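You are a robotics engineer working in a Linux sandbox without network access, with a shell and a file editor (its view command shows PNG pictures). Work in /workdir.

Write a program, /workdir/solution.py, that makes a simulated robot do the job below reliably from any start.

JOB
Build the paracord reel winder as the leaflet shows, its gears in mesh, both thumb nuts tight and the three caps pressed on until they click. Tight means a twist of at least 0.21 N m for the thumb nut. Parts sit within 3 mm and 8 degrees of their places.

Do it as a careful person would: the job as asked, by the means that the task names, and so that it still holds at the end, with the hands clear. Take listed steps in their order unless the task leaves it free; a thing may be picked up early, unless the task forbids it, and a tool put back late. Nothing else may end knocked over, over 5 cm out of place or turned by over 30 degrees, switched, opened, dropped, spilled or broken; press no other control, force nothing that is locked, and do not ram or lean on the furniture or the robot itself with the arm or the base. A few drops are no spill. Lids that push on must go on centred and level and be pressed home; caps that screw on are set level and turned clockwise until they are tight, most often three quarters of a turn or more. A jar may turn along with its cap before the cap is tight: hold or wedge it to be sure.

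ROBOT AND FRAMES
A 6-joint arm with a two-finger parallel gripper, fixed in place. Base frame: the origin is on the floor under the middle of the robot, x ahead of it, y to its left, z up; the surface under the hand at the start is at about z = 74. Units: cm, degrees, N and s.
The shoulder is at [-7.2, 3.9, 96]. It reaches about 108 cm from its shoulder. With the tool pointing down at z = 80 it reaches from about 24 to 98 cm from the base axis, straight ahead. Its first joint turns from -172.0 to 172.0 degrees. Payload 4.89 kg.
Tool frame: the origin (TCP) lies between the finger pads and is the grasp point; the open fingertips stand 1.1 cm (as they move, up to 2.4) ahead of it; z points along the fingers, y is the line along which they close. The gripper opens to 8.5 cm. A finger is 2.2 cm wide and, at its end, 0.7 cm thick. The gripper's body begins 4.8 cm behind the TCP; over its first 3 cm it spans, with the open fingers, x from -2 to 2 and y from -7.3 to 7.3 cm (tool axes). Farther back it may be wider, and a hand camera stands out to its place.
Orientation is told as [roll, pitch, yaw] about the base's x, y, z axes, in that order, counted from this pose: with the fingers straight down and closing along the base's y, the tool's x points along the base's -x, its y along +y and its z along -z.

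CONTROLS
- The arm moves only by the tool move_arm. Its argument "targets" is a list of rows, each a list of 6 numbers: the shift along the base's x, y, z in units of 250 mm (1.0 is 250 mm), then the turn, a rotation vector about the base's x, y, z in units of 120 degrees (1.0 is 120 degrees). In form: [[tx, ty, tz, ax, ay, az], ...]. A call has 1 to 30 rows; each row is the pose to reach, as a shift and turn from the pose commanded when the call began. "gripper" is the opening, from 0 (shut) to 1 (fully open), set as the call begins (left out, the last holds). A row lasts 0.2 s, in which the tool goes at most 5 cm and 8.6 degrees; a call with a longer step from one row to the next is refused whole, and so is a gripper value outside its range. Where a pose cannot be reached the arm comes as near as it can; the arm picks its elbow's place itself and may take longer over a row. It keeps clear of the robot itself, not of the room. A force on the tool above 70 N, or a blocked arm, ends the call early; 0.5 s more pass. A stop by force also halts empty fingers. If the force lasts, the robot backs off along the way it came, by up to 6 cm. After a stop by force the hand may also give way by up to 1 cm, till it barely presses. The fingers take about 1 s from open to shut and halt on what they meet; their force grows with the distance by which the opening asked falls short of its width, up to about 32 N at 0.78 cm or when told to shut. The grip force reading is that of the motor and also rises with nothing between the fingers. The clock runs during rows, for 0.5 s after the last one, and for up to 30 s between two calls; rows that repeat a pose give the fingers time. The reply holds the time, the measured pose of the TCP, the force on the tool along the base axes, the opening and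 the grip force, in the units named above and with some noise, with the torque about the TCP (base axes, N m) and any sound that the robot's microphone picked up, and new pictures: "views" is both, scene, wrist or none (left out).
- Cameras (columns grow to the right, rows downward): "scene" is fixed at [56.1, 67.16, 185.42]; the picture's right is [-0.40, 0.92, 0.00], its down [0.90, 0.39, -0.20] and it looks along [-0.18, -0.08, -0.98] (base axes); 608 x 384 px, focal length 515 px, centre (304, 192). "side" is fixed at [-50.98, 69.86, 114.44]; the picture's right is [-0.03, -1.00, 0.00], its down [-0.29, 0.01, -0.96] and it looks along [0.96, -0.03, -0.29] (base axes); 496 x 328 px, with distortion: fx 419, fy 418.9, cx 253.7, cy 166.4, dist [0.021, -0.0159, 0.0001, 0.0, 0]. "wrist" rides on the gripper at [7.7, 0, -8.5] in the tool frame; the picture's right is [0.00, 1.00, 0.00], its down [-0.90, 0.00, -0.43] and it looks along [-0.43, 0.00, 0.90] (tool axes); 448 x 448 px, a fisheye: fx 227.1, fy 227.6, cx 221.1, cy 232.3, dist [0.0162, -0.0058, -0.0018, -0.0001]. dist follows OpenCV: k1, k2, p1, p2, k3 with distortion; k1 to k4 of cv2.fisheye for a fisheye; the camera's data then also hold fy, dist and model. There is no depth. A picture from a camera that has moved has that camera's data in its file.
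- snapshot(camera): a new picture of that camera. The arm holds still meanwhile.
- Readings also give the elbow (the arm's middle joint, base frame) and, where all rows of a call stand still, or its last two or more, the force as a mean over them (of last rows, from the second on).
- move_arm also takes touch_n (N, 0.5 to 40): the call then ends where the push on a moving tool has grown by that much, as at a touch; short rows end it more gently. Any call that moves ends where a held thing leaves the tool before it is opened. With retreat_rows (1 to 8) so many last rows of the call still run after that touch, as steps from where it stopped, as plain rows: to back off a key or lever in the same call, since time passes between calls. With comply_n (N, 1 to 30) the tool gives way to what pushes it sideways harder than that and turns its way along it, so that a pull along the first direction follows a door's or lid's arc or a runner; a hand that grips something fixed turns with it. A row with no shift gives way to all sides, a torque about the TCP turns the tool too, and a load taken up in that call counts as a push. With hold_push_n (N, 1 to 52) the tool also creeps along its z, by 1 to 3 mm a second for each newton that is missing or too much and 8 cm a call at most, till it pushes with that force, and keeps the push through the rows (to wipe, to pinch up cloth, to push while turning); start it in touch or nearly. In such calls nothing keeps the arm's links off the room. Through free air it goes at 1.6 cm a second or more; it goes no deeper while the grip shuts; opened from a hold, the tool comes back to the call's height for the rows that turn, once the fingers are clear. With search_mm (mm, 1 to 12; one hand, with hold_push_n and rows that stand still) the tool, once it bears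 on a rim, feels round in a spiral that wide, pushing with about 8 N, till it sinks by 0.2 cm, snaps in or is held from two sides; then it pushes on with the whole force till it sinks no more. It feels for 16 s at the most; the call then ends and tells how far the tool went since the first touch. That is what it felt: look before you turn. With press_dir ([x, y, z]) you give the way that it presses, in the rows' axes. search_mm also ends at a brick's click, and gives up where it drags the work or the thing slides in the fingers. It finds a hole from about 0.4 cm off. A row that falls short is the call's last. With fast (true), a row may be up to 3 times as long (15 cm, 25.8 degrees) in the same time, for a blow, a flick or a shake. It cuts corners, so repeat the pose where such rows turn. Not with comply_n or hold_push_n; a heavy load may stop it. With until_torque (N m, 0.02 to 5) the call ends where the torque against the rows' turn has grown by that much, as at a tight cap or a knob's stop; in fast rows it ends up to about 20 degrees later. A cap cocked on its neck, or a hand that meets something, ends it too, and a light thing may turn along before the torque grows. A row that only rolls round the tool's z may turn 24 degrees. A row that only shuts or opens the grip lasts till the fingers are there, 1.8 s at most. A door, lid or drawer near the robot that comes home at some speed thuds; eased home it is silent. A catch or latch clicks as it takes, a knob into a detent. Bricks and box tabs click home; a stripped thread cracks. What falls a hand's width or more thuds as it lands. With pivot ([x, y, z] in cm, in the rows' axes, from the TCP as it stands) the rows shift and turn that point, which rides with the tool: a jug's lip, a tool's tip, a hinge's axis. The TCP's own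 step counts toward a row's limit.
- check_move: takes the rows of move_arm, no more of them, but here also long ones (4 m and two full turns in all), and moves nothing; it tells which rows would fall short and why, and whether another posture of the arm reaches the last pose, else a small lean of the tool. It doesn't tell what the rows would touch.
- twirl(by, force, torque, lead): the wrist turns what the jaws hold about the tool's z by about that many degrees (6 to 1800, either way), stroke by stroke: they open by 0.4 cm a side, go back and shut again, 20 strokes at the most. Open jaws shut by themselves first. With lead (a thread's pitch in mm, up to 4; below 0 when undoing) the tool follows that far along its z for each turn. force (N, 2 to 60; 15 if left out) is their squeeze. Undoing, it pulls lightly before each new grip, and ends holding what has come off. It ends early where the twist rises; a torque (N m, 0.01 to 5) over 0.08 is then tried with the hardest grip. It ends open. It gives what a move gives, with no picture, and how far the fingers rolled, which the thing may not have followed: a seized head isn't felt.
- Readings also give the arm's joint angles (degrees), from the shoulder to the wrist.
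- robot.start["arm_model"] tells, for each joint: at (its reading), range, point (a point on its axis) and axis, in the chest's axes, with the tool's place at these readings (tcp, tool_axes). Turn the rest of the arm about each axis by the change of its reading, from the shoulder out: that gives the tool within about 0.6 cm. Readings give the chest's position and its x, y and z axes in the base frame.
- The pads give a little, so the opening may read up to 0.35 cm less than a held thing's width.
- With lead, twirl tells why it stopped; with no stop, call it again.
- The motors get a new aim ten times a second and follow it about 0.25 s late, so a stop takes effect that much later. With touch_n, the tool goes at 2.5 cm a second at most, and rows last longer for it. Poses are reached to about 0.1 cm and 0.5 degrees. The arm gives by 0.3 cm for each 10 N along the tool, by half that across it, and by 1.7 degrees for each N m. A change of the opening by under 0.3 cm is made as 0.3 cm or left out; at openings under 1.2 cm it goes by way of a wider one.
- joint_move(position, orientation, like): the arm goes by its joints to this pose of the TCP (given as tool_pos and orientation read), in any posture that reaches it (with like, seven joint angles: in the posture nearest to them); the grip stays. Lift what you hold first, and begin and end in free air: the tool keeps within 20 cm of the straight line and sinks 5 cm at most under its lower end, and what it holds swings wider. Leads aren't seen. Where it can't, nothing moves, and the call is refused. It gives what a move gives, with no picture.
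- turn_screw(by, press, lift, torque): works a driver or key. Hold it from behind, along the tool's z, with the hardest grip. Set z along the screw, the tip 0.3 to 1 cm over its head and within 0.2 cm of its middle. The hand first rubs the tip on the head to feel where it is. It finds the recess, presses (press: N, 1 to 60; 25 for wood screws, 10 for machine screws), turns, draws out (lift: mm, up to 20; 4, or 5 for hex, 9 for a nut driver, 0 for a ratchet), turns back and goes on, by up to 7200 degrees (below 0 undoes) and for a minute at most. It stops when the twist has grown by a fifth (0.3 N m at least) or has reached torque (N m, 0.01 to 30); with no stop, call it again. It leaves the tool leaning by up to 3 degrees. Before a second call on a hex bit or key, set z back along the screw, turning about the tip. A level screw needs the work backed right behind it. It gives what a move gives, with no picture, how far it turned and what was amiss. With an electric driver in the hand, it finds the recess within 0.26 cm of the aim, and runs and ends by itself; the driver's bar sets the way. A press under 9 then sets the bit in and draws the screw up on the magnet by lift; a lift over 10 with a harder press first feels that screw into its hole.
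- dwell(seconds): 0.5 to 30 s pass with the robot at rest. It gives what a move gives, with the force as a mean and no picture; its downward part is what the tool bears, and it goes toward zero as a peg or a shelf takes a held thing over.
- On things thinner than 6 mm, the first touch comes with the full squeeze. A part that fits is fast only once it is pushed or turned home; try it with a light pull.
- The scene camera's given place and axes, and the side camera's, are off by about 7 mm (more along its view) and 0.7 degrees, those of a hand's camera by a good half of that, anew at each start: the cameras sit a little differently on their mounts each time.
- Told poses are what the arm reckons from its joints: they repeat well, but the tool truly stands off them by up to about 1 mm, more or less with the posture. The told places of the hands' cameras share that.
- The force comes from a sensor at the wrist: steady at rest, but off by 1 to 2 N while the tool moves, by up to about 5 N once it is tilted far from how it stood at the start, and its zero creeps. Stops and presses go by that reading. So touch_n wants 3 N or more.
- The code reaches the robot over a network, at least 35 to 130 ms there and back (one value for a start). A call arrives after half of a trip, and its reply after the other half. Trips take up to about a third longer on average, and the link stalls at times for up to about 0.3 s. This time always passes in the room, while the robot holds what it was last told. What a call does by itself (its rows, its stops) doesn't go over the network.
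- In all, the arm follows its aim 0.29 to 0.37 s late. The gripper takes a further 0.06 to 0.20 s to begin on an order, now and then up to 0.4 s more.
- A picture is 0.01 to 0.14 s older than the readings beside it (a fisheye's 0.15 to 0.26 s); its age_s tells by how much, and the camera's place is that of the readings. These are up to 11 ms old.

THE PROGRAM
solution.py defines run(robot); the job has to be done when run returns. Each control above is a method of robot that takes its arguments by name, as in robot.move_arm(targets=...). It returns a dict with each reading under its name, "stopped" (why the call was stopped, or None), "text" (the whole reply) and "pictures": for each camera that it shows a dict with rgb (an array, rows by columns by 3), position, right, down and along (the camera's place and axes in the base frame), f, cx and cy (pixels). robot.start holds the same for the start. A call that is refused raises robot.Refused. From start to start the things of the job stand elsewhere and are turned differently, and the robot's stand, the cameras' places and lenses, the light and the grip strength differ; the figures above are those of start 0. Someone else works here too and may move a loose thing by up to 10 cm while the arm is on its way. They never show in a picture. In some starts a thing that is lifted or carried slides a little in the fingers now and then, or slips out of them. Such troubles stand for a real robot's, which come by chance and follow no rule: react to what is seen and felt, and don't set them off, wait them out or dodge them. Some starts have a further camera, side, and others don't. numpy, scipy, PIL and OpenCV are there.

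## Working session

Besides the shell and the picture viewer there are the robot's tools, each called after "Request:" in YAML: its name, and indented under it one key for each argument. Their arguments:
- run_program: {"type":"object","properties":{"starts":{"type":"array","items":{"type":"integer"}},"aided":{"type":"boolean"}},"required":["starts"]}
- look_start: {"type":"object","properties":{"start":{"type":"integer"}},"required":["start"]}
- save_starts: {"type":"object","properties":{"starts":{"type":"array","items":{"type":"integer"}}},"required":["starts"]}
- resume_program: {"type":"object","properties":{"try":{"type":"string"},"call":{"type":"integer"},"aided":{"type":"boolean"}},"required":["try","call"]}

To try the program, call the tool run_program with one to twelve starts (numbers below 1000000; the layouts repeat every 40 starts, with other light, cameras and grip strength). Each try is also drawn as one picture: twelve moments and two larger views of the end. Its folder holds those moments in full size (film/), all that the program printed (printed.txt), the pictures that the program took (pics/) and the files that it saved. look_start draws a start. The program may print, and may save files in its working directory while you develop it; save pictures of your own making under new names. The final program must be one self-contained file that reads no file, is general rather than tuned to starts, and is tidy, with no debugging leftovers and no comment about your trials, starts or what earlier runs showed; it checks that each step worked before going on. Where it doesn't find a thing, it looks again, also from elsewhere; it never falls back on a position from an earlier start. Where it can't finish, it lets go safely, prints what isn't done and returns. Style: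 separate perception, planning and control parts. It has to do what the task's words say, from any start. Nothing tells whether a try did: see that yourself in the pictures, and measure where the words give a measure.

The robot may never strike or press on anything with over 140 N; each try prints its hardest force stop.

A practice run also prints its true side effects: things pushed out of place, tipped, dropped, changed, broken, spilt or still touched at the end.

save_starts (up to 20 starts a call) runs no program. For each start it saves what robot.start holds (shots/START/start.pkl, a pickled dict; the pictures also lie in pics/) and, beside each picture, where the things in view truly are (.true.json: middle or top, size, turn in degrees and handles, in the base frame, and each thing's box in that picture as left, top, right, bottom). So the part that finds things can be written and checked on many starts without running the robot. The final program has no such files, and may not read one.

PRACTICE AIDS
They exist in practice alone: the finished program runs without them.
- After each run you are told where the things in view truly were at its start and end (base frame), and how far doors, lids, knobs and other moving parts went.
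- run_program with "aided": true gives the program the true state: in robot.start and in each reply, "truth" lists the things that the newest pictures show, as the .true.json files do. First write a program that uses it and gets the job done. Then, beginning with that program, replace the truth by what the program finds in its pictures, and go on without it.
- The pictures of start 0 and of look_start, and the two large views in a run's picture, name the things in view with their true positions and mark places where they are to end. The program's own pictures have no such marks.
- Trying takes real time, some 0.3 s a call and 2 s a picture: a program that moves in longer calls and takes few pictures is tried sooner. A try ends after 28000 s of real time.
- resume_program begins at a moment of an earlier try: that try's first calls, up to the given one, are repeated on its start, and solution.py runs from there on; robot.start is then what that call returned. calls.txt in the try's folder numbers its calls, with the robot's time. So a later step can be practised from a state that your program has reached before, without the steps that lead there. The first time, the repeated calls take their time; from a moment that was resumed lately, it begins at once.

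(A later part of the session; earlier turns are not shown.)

```bash
cd /workdir && wc -l src/*.py && cat build.sh && cat tmp/resume.py
```

```text
    17 src/00_head.py
    86 src/10_geometry.py
    54 src/15_gripper.py
   311 src/20_camera.py
   229 src/25_kit.py
   144 src/30_site.py
   431 src/35_parts.py
   189 src/50_planning.py
   335 src/55_grasps.py
   150 src/60_control.py
   376 src/65_handling.py
   152 src/70_job.py
  2474 total
#!/bin/bash
# build.sh [extra files]: concatenates the sources (and a dev file) into solution.py
cd /workdir; python3 - "$@" <<'PY'
import sys,glob
fs=sorted(glob.glob('src/*.py'))+sys.argv[1:]
open('solution.py','w').write('\n\n\n'.join(open(f).read().strip('\n') for f in fs)+'\n')
PY
python3 -c "import ast;ast.parse(open('/workdir/solution.py').read())"

import base64
_st=pickle.loads(base64.b64decode('gASVGBAAAAAAAAB9lCiMBXRhYmxllIwWbnVtcHkuX2NvcmUubXVsdGlhcnJheZSMDF9yZWNvbnN0cnVjdJSTlIwFbnVtcHmUjAduZGFycmF5lJOUSwCFlEMBYpSHlFKUKEsBSwRLBIaUaAWMBWR0eXBllJOUjAJmOJSJiIeUUpQoSwOMATyUTk5OSv////9K/////0sAdJRiiUOAsCFhbkGk5j/68ODI+pzmPwAAAAAAAAAA2kKmyjspRED68ODI+pzmv7AhYW5BpOY/AAAAAAAAAAA/ADkJ+YdQQAAAAAAAAAAAAAAAAAAAAAAAAAAAAADwPxT1qTj7glJAAAAAAAAAAAAAAAAAAAAAAAAAAAAAAAAAAAAAAAAA8D+UdJRiaARoB0sAhZRoCYeUUpQoSwFLAoWUaBGJQxBmZmZmZvZGQAAAAAAAwDxAlHSUYoaUjAdsZWFmbGV0lGgEaAdLAIWUaAmHlFKUKEsBSwRLBIaUaBGJQ4DqGsFXlMnmP4kmqcddd+Y/AAAAAAAAAADtsKaII49HQIkmqcddd+a/6RrBV5TJ5j8AAAAAAAAAANC/UP3UclFAAAAAAAAAAAAAAAAAAAAAAP///////+8/FPWpOPuCUkAAAAAAAAAAAAAAAAAAAAAAAAAAAAAAAAAAAAAAAADwP5R0lGKMBGJhc2WUaARoB0sAhZRoCYeUUpQoSwFLBEsEhpRoEYlDgKA+5qRrVug/hU8GD+fG5D8AAAAAAAAAAPzTy0cP7UNAhU8GD+fG5L+hPuaka1boPwAAAAAAAAAAuUTsO1EGUEAAAAAAAAAAAAAAAAAAAAAA/f//////7z8U9ak4+4JSQAAAAAAAAAAAAAAAAAAAAAAAAAAAAAAAAAAAAAAAAPA/lHSUYowFbG9vc2WUXZQojApjb3JkIGd1aWRllGgEaAdLAIWUaAmHlFKUKEsBSwRLBIaUaBGJQ4DnA6f6B9DpPww5NXrG6eI/AAAAAAAAAACyyReu7C5NQAw5NXrG6eK/6AOn+gfQ6T8AAAAAAAAAAMGiAS3wKklAAAAAAAAAAAAAAAAAAAAAAAAAAAAAAPA/4cF2BcifUkAAAAAAAAAAAAAAAAAAAAAAAAAAAAAAAAAAAAAAAADwP5R0lGKGlIwDY2FwlGgEaAdLAIWUaAmHlFKUKEsBSwRLBIaUaBGJQ4AAAAAAAADwP0DBrUztW4W9AAAAAAAAAADpuQ4yf/FEQEDBrUztW4U9AAAAAAAA8D8AAAAAAAAAANAb01xUBT9AAAAAAAAAAAAAAAAAAAAAAAAAAAAAAPA/FPWpOPuCUkAAAAAAAAAAAAAAAAAAAAAAAAAAAAAAAAAAAAAAAADwP5R0lGKGlGg1aARoB0sAhZRoCYeUUpQoSwFLBEsEhpRoEYlDgAAAAAAAAPA/yE0A+NvDVb0AAAAAAAAAAAiJyERQeUpAyE0A+NvDVT0AAAAAAADwPwAAAAAAAAAAP2I7dJd0PkAAAAAAAAAAAAAAAAAAAAAAAAAAAAAA8D8U9ak4+4JSQAAAAAAAA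AAAAAAAAAAAAAAAAAAAAAAAAAAAAAAAAPA/lHSUYoaUaDVoBGgHSwCFlGgJh5RSlChLAUsESwSGlGgRiUOAAAAAAAAA8D8qvlRgXVgevQAAAAAAAAAA3Z50/cotUUAqvlRgXVgePQAAAAAAAPA/AAAAAAAAAAD14ZgFWEVEQAAAAAAAAAAAAAAAAAAAAAAAAAAAAADwPxT1qTj7glJAAAAAAAAAAAAAAAAAAAAAAAAAAAAAAAAAAAAAAAAA8D+UdJRihpRljAVidWlsdJRdlChLAGgEaAdLAIWUaAmHlFKUKEsBSwRLBIaUaBGJQ4AAAAAAAADwPwAAAAAAAAAAAAAAAAAAAAD2KFyPwnUdwAAAAAAAAAAAAAAAAAAA8D8AAAAAAAAAAAAAAAAAAAAAAAAAAAAAAAAAAAAAAAAAAAAAAAAAAPA/FK5H4XoU9j8AAAAAAAAAAAAAAAAAAAAAAAAAAAAAAAAAAAAAAADwP5R0lGKGlEsBaARoB0sAhZRoCYeUUpQoSwFLBEsEhpRoEYlDgAAAAAAAAPA/AAAAAAAAAAAAAAAAAAAAAFyPwvUoXPm/AAAAAAAAAAAAAAAAAADwPwAAAAAAAAAAAAAAAAAAAAAAAAAAAAAAAAAAAAAAAAAAAAAAAAAA8D8UrkfhehT2PwAAAAAAAAAAAAAAAAAAAAAAAAAAAAAAAAAAAAAAAPA/lHSUYoaUSwJoBGgHSwCFlGgJh5RSlChLAUsESwSGlGgRiUOAAAAAAAAA8D8AAAAAAAAAAAAAAAAAAAAAYhBYObTIB0AAAAAAAAAAAAAAAAAAAPA/AAAAAAAAAAAAAAAAAAAAAAAAAAAAAAAAAAAAAAAAAAAAAAAAAADwPxSuR+F6FPY/AAAAAAAAAAAAAAAAAAAAAAAAAAAAAAAAAAAAAAAA8D+UdJRihpRLA2gEaAdLAIWUaAmHlFKUKEsBSwRLBIaUaBGJQ4AAAAAAAADwPwAAAAAAAAAAAAAAAAAAAABiEFg5tMgHQAAAAAAAAAAAAAAAAAAA8D8AAAAAAAAAAAAAAAAAAAAAAAAAAAAAAAAAAAAAAAAAAAAAAAAAAPA/PQrXo3A9AkAAAAAAAAAAAAAAAAAAAAAAAAAAAAAAAAAAAAAAAADwP5R0lGKGlEsEaARoB0sAhZRoCYeUUpQoSwFLBEsEhpRoEYlDgBgcgYyLg+8/iXMLfho6xr8AAAAAAAAAAFyPwvUoXPm/iXMLfho6xj8YHIGMi4PvPwAAAAAAAAAAAAAAAAAAAAAAAAAAAAAAAAAAAAAAAAAAAAAAAAAA8D89CtejcD0CQAAAAAAAAAAAAAAAAAAAAAAAAAAAAAAAAAAAAAAAAPA/lHSUYoaUSwVoBGgHSwCFlGgJh5RSlChLAUsESwSGlGgRiUOAAAAAAAAA8D8AAAAAAAAAAAAAAAAAAAAA9ihcj8J1HcAAAAAAAAAAAAAAAAAAAPA/AAAAAAAAAAAAAAAAAAAAAAAAAAAAAAAAAAAAAAAAAAAAAAAAAADwPz0K16NwPQJAAAAAAAAAAAAAAAAAAAAAAAAAAAAAAAAAAAAAAAAA8D+UdJRihpRLBmgEaAdLAIWUaAmHlFKUKEsBSwRLBIaUaBGJQ4AAAAAAAADwPwAAAAAAAAAAAAAAAAAAAABmZmZmZuYpwAAAAAAAAAAAAAAAAAAA8D8AAAAAAAAAAAAAAAAAAAAAAAAAAAAAAAAAAAAAAAAAAAAAAAAAAPA/FK5H4XoU9j8AAAAAAAAAAAAAAAAAAAAAAAAAAAAAAAAAAAAAAADwP5R0lGKGlEsHaARoB0sAhZRoCYeUUpQoSwFLBEsEhpRoEYlDgAAAAAAAAPA/AAAAAAAAAAAAAAAAAAAAABfZzvdT4yJAAAAAAAAAAAAAAAAAAADwPwAAAAAAAAAAAAAAAAAAAAAAAAAAAAAAAAAAAAAAAAAAAAAAAAAA8D8UrkfhehT2PwAAAAAAAAAAAAAAAAAAAAAAAAAAAAAAAAAAAAAAAPA/lHSUYoaUSwhoBGgHSwCFlGgJh5RSlChLAUsESwSGlGgRiUOAAAAAAAAA8D8AAAAAAAAAAAAAAAAAAAAAPDVeukkM/L8AAAAAAAAAAAAAAAAAAPA/AAAAAAAAAAAAAAAAAAAAAAAAAAAAAAAAAAAAAAAAAAAAAAAAAADwPzMzMzMzMxNAAAAAAAAAAAAAAAAAAAAAAAAAAAAAAAAAAAAAAAAA8D+UdJRihpRLCWgEaAdLAIWUaAmHlFKUKEsBSwRLBIaUaBGJQ4AAAAAAAADwPwAAAAAAAAAAAAAAAAAAAABmZmZmZuYpwAAAAAAAAAAAAAAAAAAA8D8AAAAAAAAAAAAAAAAAAAAAAAAAAAAAAAAAAAAAAAAAAAAAAAAAA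PA/ZmZmZmZmFkAAAAAAAAAAAAAAAAAAAAAAAAAAAAAAAAAAAAAAAADwP5R0lGKGlEsKaARoB0sAhZRoCYeUUpQoSwFLBEsEhpRoEYlDgAAAAAAAAPA/AAAAAAAAAAAAAAAAAAAAABfZzvdT4yJAAAAAAAAAAAAAAAAAAADwPwAAAAAAAAAAAAAAAAAAAAAAAAAAAAAAAAAAAAAAAAAAAAAAAAAA8D9mZmZmZmYWQAAAAAAAAAAAAAAAAAAAAAAAAAAAAAAAAAAAAAAAAPA/lHSUYoaUSwtoBGgHSwCFlGgJh5RSlChLAUsESwSGlGgRiUOAAAAAAAAA8D8AAAAAAAAAAAAAAAAAAAAAYhBYObTIB0AAAAAAAAAAAAAAAAAAAPA/AAAAAAAAAAAAAAAAAAAAAAAAAAAAAAAAAAAAAAAAAAAAAAAAAADwPwrXo3A9ChdAAAAAAAAAAAAAAAAAAAAAAAAAAAAAAAAAAAAAAAAA8D+UdJRihpRLDGgEaAdLAIWUaAmHlFKUKEsBSwRLBIaUaBGJQ4AAAAAAAACwPAAAAAAAAPC/AAAAAAAAAAD2KFyPwnUdwAAAAAAAAPA/AAAAAAAAsDwAAAAAAAAAAAAAAAAAAAAAAAAAAAAAAAAAAAAAAAAAAAAAAAAAAPA/CtejcD0KF0AAAAAAAAAAAAAAAAAAAAAAAAAAAAAAAAAAAAAAAADwP5R0lGKGlGWMBXJlc3RzlF2UXZRdlChoBGgHSwCFlGgJh5RSlChLAUsDhZRoEYlDGJqZmZmZmSDAmpmZmZmZCcAzMzMzMzPzv5R0lGJoBGgHSwCFlGgJh5RSlChLAUsDhZRoEYlDGDMzMzMzMxnAmpmZmZmZCUAAAAAAAAAAAJR0lGKGlGgEaAdLAIWUaAmHlFKUKEsBSwOFlGgRiUMYMzMzMzMzGUCamZmZmZkJwDMzMzMzM/O/lHSUYmgEaAdLAIWUaAmHlFKUKEsBSwOFlGgRiUMYmpmZmZmZIECamZmZmZkJQAAAAAAAAAAAlHSUYoaUaARoB0sAhZRoCYeUUpQoSwFLA4WUaBGJQxgAAAAAAAAcwAAAAAAAAPC/MzMzMzMz87+UdJRiaARoB0sAhZRoCYeUUpQoSwFLA4WUaA6MAmk4lImIh5RSlChLA2gSTk5OSv////9K/////0sAdJRiiUMYBwAAAAAAAAABAAAAAAAAAAAAAAAAAAAAlHSUYoaUZWgEaAdLAIWUaAmHlFKUKEsBSwRLBIaUaBGJQ4Drf5XbowHpP++vIuyK9+M/AAAAAAAAAADZx46w/Yc6QO+vIuyK9+O/7H+V26MB6T8AAAAAAAAAANkaUuGqc0pAAAAAAAAAAAAAAAAAAAAAAP///////+8/4cF2BcjPUkAAAAAAAAAAAAAAAAAAAAAAAAAAAAAAAAAAAAAAAADwP5R0lGKHlGGMBW1vdW50lGgEaAdLAIWUaAmHlFKUKEsBSwaFlGgRiUMwujj862pz0r9zJR1axBTEP/du+5j0XeS/fM9RR3Q/rr9NyEC/eX2yPy6+0ivjmZ8/lHSUYnUu'))
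def _lookout_init(s,arm):
    s.arm=arm; s.scene=sc=Scene(Table(*_st['table'])); sc.leaflet=_st['leaflet']; sc.base=_st['base']; arm.mount=_st['mount']
    K={s.kind.name:s.kind for s in STEPS}
    sc.loose=[Part(K[k],f,tilt_of(f)<1) for k,f in _st['loose']]
    sc.built={STEPS[i]:f for i,f in _st['built']}
    for d,b,f in _st['rests']:
        sh=Shape(); sh.drums,sh.blocks=d,b; sc.stands.append((sh,f))
Lookout.__init__=_lookout_init
Builder.get_ready=lambda s:None
_complete=Builder.complete
def _c(s,step):
    if STEPS.index(step)<13: s.done.append(step)
    else: _complete(s,step)
Builder.complete=_c
_done=set(); _take=Hand.take; _lower=Hand.lower
def _drop(h):
    h.arm.grip(h.arm.load_width+1.0); EVENTS.append('X'); raise Trouble('drop')
def take(s,part,grasp):
    _take(s,part,grasp)
    if part.kind is GUIDE and 'g' not in _done: _done.add('g'); s.arm.rise(-1.3); _drop(s)
def lower(s,step,goal):
    if step.kind is CAP and step not in _done and step is not STEPS[13]: _done.add(step); s.arm.rise(-1.2); _drop(s)
    _lower(s,step,goal)
Hand.take=take; Hand.lower=lower
```

```bash
cd /workdir && cat src/55_grasps.py
```

```text
# ----------------------------------------------------------------------------------------------
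# Planning: how to take a part and where to set it
# ----------------------------------------------------------------------------------------------

MOST_LEAN = 65
HEADROOM = 7.0       # free height that a grasp needs above it, for looking and lifting


@dataclass
class Grasp:
    """The tool's pose round a part, the part's width there, and the opening with which the hand comes down."""
    cost: float
    tool: np.ndarray
    width: float
    opening: float = 0.0


@dataclass
class Release:
    """A part's pose where it is let go, and the opening with which the hand goes up."""
    cost: float
    frame: np.ndarray
    opening: float


@dataclass
class Move:
    """A loose part's way to its seat, or to another place on the table."""
    part: Part
    grasp: Grasp
    release: Release
    to_seat: bool


@dataclass
class Push:
    """Where the shut fingertips come down, behind a loose part or on top of it, and their way from there."""
    part: Part
    tool: np.ndarray
    way: np.ndarray
    on_top: bool


@functools.cache
def grip_on(width, tips, yaw, lean):
    """The tool's pose round the z axis at this opening, with the lowest corner of the fingertips at this height."""
    axes, angle = tool_axes(yaw, lean), math.radians(lean)
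    aside = float(np.clip(1.5 * math.tan(angle), -0.7, 0.7))
    height = tips + (FINGER_HALF_WIDTH - abs(aside)) * abs(math.sin(angle))
    return pose(height * UP - axes @ (aside, 0.0, finger_reach(width)), axes)


def upright_grasps(part, fineness, places=(0.0,)):
    """The ways to take a part that stands on its foot, at these places along its x axis, with angles in steps of `fineness`."""
    kind = part.kind
    leans, yaws = range(-MOST_LEAN + MOST_LEAN % fineness, MOST_LEAN + 1, fineness), range(0, 360, 180 if kind is PLATE else fineness)
    for x, lean, (rank, tips), yaw in itertools.product(places, leans, enumerate(kind.tips), yaws):
        tool = part.frame @ upright(x, 0, 0) @ grip_on(kind.width, tips, yaw, lean)
        yield Grasp(abs(x) + abs(lean) / 8 + 0.4 * rank + round(10 * abs(tool[2, 1]), 1), tool, kind.width)


def waist_grasps(part):
    """The ways to take a fallen part with the fingers closing level: across its axis, or from end to end."""
    kind, tilt = part.kind, tilt_of(part.frame)
    along, leans = bearing(part.frame[:3, 2]), range(-MOST_LEAN, MOST_LEAN + 1, 5)
    holds = list(itertools.product(range(0, 360, 20 if tilt > 170 else 180), kind.waists))
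    if abs(tilt - 90) < 5 and not kind.period:
        holds += [(turn, (0, kind.height / 2, kind.height)) for turn in (90, 270)]
    for (turn, (x, z, width)), lean, depth in itertools.product(holds, leans, (1.0, 0.7, 0.55, 0.4, 0.3)):
        tool = upright(*carry(part.frame, (x, 0, z)), along) @ grip_on(width, -depth, turn, lean)
        yield Grasp((lean / 25) ** 2 + 3 * (1.0 - depth), tool, width)


def laid_flat(part):
    """The bridge plate as it would lie if it were not propped up along one side; any other part as it is."""
    if part.kind is not PLATE:
        return part
    along, across = part.frame[:3, 0], heading(bearing(part.frame[:3, 0]) + 90)
    normal = np.cross(along, across)
    depth = np.abs(normal @ part.frame[:3, 1:3]) @ (PLATE_HALF[1], PLATE.height / 2)
    return part.at(pose(part.middle - depth * normal, np.column_stack([along, across, normal])))


def all_grasps(part):
    return waist_grasps(part) if part.fallen else upright_grasps(laid_flat(part), 5, part.kind.places)


def misses(shape, frame, tool, opening):
    """Whether the hand, at this opening, can go straight up and down round a thing."""
    return not shape.lies_over(frame, carry(tool, gripper_points(round(opening, 1))), 0.15).any()


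def closes_freely(part, grasp):
    """Whether the fingers, closing on a part, touch it only where they are meant to."""
    points = carry(inverse(part.frame) @ grasp.tool, gripper_points(round(grasp.width + 0.3, 1)))
    return not part.kind.shape.contains(points, 0.1).any()


def plan_release(relief, kind, grasp, held, goals, rise, budget=math.inf):
    """The cheapest of these goals, (cost, pose) pairs, to which the hand can come down by `rise` with a part."""
    best, grip = None, inverse(held)
    for cost, frame in goals:
        if cost >= budget:
            continue
        tool = frame @ grip
        cost += abs(wrap(yaw_of(tool) - yaw_of(grasp.tool))) / 600
        if cost >= budget or abs(lean_of(tool)) > MOST_LEAN + 1:
            continue
        for opening in (grasp.width + 1.0, grasp.width + 2.0)[:1 + (kind is GUIDE)]:
            total = cost + relief.descent_cost(tool, opening, rise)
            if total < budget and misses(kind.shape, frame, tool, opening):
                best, budget = Release(total, frame, opening), total
    return best


def plan_transfer(scene, part, grasps, goals_for, rise):
    """The best grasp and release for a loose part, or None; goals_for(held) lists the goals for a grasp."""
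    relief, best, budget = Relief(scene, part), None, math.inf
    for grasp, (play, tightness) in itertools.product(sorted(grasps, key=lambda grasp: grasp.cost), ((2.0, 0.0), (1.0, 1.0))):
        cost, opening = grasp.cost + tightness, grasp.width + play
        if cost < budget:
            cost += relief.descent_cost(grasp.tool, opening, HEADROOM)
        if cost < budget and misses(part.shape, part.frame, grasp.tool, opening) and closes_freely(part, grasp):
            held = inverse(grasp.tool) @ part.frame
            release = plan_release(relief, part.kind, grasp, held, goals_for(held, grasp.width), rise, budget - cost)
            if release:
                best, budget = (Grasp(cost, grasp.tool, grasp.width, opening), release), cost + release.cost
    return best


def plan_fitting(scene, part, step):
    """The best way to bring a part to its seat; a bush may be let slide down the end of its shaft.

    Of the parts that do not stand level only the cord guide goes there at once: it cannot be stood on the table first.
    """
    kind, seat, rise = part.kind, scene.base @ step.seat, step.entry + 2.0 - step.z

    def goals(fineness, tidy_cost=0.0):
        drops = (0.0, 1.0, 2.7) if kind is BUSH else (0.0,)
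        listed = [(0.5 * drop, seat @ upright(0, 0, drop, turn)) for drop in drops for turn in range(0, 360, kind.period or fineness)]
        return lambda held, width: [(cost + tidy_cost * tilt_of(TOOL_DOWN @ held[:3, :3]), frame) for cost, frame in listed]

    if part.fallen and kind is GUIDE:
        return plan_transfer(scene, part, waist_grasps(part), goals(5, 0.1), rise)
    if tilt_of(part.frame) > 1.0:
        return None
    return (plan_transfer(scene, part, upright_grasps(part, 10), goals(10), rise)
            or plan_transfer(scene, part, upright_grasps(part, 5, kind.places), goals(5), rise))


def free_spots(scene, relief, kind):
    """The places on the table with the most room round them."""
    cells = scene.table.cells(2.0, 8.0).reshape(-1, 3)
    taken = scene.table.cells(1.0).reshape(-1, 3)
    taken = taken[relief.heights(taken, 1) > scene.table.z + 0.1]
    room = np.array([np.linalg.norm(taken - cell, axis=1).min() for cell in cells])
    merit, spots = np.minimum(room, 11.0) - 0.05 * np.linalg.norm(cells - scene.base[:3, 3], axis=1), []
    for cell, around in zip(cells[np.argsort(-merit)], room[np.argsort(-merit)]):
        if len(spots) < 4 and around > min(kind.radius + 1.5, 6.0) and all(gap(cell, spot) > 8 for spot in spots) \
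                and relief.arm_room(pose(cell + 4.0 * UP, tool_axes(bearing(cell))), 5.0) > 3.0:
            spots.append(cell)
    return spots


def resting_cost(kind, tilt):
    """A cost for letting a part go in this tilt: it should come to rest on its foot, or else nearer to that."""
    tilt = min(tilt, 180 - tilt) if kind.reversible else tilt
    costs = [abs(tilt - rest) / 12 + (rest / 9 if rank else 0.0) for rank, rest in enumerate(kind.tilts)
             if abs(tilt - rest) <= (3.0 if rank else kind.slack)]
    return min(costs, default=math.inf)


def righting_cost(relief, spot, frame):
    """A cost for taking a part up again from this pose: if it lies on its side, the fingers have to lean towards its foot."""
    if not 60 < tilt_of(frame) < 170:
        return 0.0
    along = round(bearing(frame[:3, 2]), -1)
    return min(relief.descent_cost(pose(spot) @ grip_on(2.0, 0.4, along + turn, lean), 4.0, HEADROOM) + extra
               for turn, lean, extra in ((0, -50, 0.0), (180, 40, 2.0)))


def table_goals(relief, kind, spots, held, width):
    """Goals for setting a held part down on one of these spots."""
    corners, goals = np.vstack(kind.shape.solids()), []
    for lean in range(-MOST_LEAN, MOST_LEAN + 1, 5):
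        frame = pose(axes=tool_axes(0, lean)) @ held
        cost = resting_cost(kind, tilt_of(frame))
        if cost == math.inf:
            continue
        lowest = carry(frame, corners)[:, 2].min()
        drop = max(0.0, lowest + 0.2 - (gripper_points(round(width, 1)) @ tool_axes(0, lean)[2]).min())
        frame = shifted(frame, (drop - lowest) * UP - carry(frame, kind.height / 2 * UP) * (1, 1, 0))
        for (rank, spot), yaw in itertools.product(enumerate(spots if drop < 1.0 else ()), range(0, 360, 10 if kind is PLATE else 30)):
            goal = upright(*spot, yaw) @ frame
            if kind is not PLATE or relief.heights(carry(goal, kind.shape.edges[::4, :3]), 2).max() < spot[2] + 0.1:
                goals.append((cost + (lean / 25) ** 2 + 5 * drop + 0.3 * rank + righting_cost(relief, spot, goal), goal))
    return sorted(goals, key=lambda goal: goal[0])


def plan_staging(scene, part):
    """A way to move a part to a free place, more nearly upright, from where it can be taken in a better way."""
    relief = Relief(scene)
    goals_for = functools.partial(table_goals, relief, part.kind, free_spots(scene, relief, part.kind))
    return plan_transfer(scene, part, all_grasps(part), goals_for, HEADROOM)


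def sample_grasps(part, floor, count=30):
    """A few of the ways in which a part could be taken if it lay in the open at this height."""
    grasps = list(all_grasps(part))
    mixed = (grasps[index] for index in np.random.default_rng(0).permutation(len(grasps)))
    return list(itertools.islice((grasp for grasp in mixed if carry(grasp.tool, gripper_points(round(grasp.width, 1)))[:, 2].min() > floor + 0.1
                                  and closes_freely(part, grasp) and misses(part.shape, part.frame, grasp.tool, grasp.width + 2.0)), count))


def push_ways(relief, part, body):
    """The shifts by which a part can be pushed to where it can be taken, the most promising first."""
    grasps, options = sample_grasps(laid_flat(part), body[:, 2].min()), []
    inset, overlap = min(3.0, relief.table.inset(body).min()), max(0.3, relief.lift_needed(body, 0) + 0.05)
    for direction in map(heading, range(0, 360, 10)):
        for length in np.arange(1.0, 13.1, 0.5):
            way = length * direction
            if relief.lift_needed(body + way, 0) > overlap or relief.table.inset(body + way).min() < inset:
                break
            if length in (2, 4, 6, 9, 13):
                free = sum(relief.descent_cost(shifted(grasp.tool, way), grasp.width + 2.0, HEADROOM) < math.inf for grasp in grasps)
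                options += [(0.03 * length - math.sqrt(free / len(grasps)), way)] if free else []
    return [way for _, way in sorted(options, key=lambda option: option[0])]


def pushing_poses(relief, part, body, direction):
    """The poses in which the shut fingertips can come down behind a part, the best first."""
    offsets, left, options = body - part.middle, np.cross(UP, direction), []
    depths = np.where(np.abs(offsets @ left) < 1.6, -offsets @ direction, -math.inf)
    behind, back = depths.max(), body[depths > depths.max() - 0.6]
    heights = [z for z in body[:, 2].min() + (0.2, 0.8, BASE_TOP + 0.2) if z < back[:, 2].max() - 0.4]
    for (rank, z), turn, lean in itertools.product(enumerate(heights), range(0, 360, 15), (0, -15, 15, -30, 30, -45)):
        grip = grip_on(0.0, 0.0, round(bearing(direction)) + turn, lean)
        fingers = carry(grip, gripper_points(0.0))
        ahead = (fingers[fingers[:, 2] < min(body[:, 2].max() - z, 2.5)] @ direction).max()
        for aside in (0.0, -0.6, 0.6) if turn % 90 == 0 else (0.0,):
            tool = shifted(grip, (*part.middle[:2], z) - (behind + ahead + 0.3) * direction + aside * left)
            cost = relief.descent_cost(tool, 0.0, HEADROOM)
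            if cost < math.inf and misses(part.shape, part.frame, tool, 0.0):
                options.append((cost + rank + 3 * abs(aside) + abs(lean) / 15 + abs(wrap(turn, 90)) / 15, tool))
    return [tool for _, tool in sorted(options, key=lambda option: option[0])]


def dragging_poses(relief, part, body):
    """The poses in which the shut fingertips can come down on top of a part, the best first."""
    options = []
    for x, yaw, lean in itertools.product(part.kind.places, range(0, 360, 15), (0, -15, 15, -30, 30)):
        point = part.middle + x * part.frame[:3, 0]
        top = body[np.linalg.norm((body - point)[:, :2], axis=1) < 1.6, 2].max()
        tool = shifted(grip_on(0.0, -0.3, yaw, lean), (*point[:2], top))
        options.append((relief.descent_cost(tool, 0.0, HEADROOM) + abs(x) / 3 + abs(lean) / 15, tool))
    return [tool for cost, tool in sorted(options, key=lambda option: option[0]) if cost < math.inf]


def plan_push(scene, part):
    """A way to push or drag a part that cannot be taken where it lies, or None; what lies under it is dragged along."""
    open_scene = scene.without([other for other in scene.loose if covers(part, other.middle[None], 0.0)[0]])
    relief, body = Relief(open_scene, part), carry(part.frame, part.shape.skin())
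    tops = dragging_poses(relief, part, body)
    behind = functools.cache(lambda direction: pushing_poses(relief, part, body, heading(direction)))
    for way, on_top in itertools.product(push_ways(relief, part, body), (False, True)):
        shares = np.linspace(1.0, 0.0, 2 + int(np.linalg.norm(way)))
        for tool in tops if on_top else behind(round(bearing(way))):
            tried = any(np.linalg.norm(tool[:3, 3] - other[:3, 3]) < 0.8 for other in scene.blocked)
            if not tried and all(relief.descent_cost(shifted(tool, share * way), 0.0, HEADROOM) < math.inf for share in shares):
                return Push(part, tool, way, on_top)
    return None


def plan_move(scene, step):
    """The next move for a step: a part to its seat, else that part to a better place, else its neighbour out of the way."""
    parts = [part for part in scene.loose if part.kind is step.kind]
    parts = [part for part in parts if not part.stocked] or parts
    for to_seat in (True, False):
        plans = [(part, plan_fitting(scene, part, step) if to_seat else plan_staging(scene, part)) for part in parts]
        moves = [Move(part, *plan, to_seat) for part, plan in plans if plan]
        if moves:
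            return min(moves, key=lambda move: move.grasp.cost + move.release.cost)
    for part in parts:
        if not part.on_stand and (push := plan_push(scene, part)):
            return push
    for part in parts:
        cleared = scene
        for other in sorted(scene.loose, key=lambda other: gap(other.middle, part.middle))[1:5]:
            cleared = cleared.without([other])
            if (plan_staging(cleared, part) or not part.on_stand and plan_push(cleared, part)) and (plan := plan_staging(scene, other)):
                return Move(other, *plan, False)
    return None


def plan_setting_down(scene, kind, grasp, held):
    """Where to set the part in the hand down on the table."""
    relief = Relief(scene)
    goals = table_goals(relief, kind, free_spots(scene, relief, kind), held, grasp.width)
    return plan_release(relief, kind, grasp, held, goals, HEADROOM)


def landing_places(scene, centre, reach):
    """The points round this one at which a part can lie: on the table, or on the broad top of something."""
    relief = Relief(scene)
    places = square_cells(centre, reach, 0.3).reshape(-1, 3)
    places[:, 2] = relief.heights(places, 0)
    around = np.array([relief.heights(places + 1.8 * heading(yaw), 0) for yaw in range(0, 360, 30)])
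    return places[((np.abs(around - places[:, 2]) < 0.02).mean(0) > 0.4) & (scene.table.inset(places) > 0)]


def plan_sightings(scene, tool, opening, wide):
    """Poses at and beside this one from which to look at the base, past a held part that may be wide."""
    relief = Relief(scene)
    beside = [shifted(tool, side * scene.base[:3, 1] + UP) for side in (-7.0, 7.0)]
    beside = sorted((look for look in beside if relief.arm_room(look, opening) > 1.0), key=lambda look: gap(look[:3, 3], SHOULDER))
    return beside if wide else [tool] + beside


def plan_twirl(scene, step):
    """The upright grip on a nut from which the hand has the most room for a quarter turn back."""
    seat = scene.base @ step.seat
    relief = Relief(scene, step)
    costs = [relief.descent_cost(seat @ grip_on(NUT.width, NUT.tips[0], yaw, 0), NUT.width + 1.0, 5.0) for yaw in range(0, 360, 5)]
    swept = [np.roll(costs, 1 - index)[:21] for index in range(len(costs))]
    index = int(np.argmin([cost.max() + cost.mean() for cost in swept]))
    return grip_on(NUT.width, NUT.tips[0], 5 * index, 0) if np.isfinite(swept[index].max()) else None


def plan_press(scene, point, swing=0):
    """The pose in which the shut fingertips, upright, rest on this point and can turn clockwise by `swing`."""
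    relief = Relief(scene)
    tools = [pose(point + finger_reach(0.0) * UP, tool_axes(yaw)) for yaw in range(0, 360, 10)]
    costs = np.array([relief.descent_cost(shifted(tool, 0.4 * UP), 0.0, 4.0) for tool in tools])
    costs = np.max([np.roll(costs, turn // 10) for turn in range(0, swing + 1, 10)], 0)
    return tools[int(costs.argmin())] if costs.min() < math.inf else None
```

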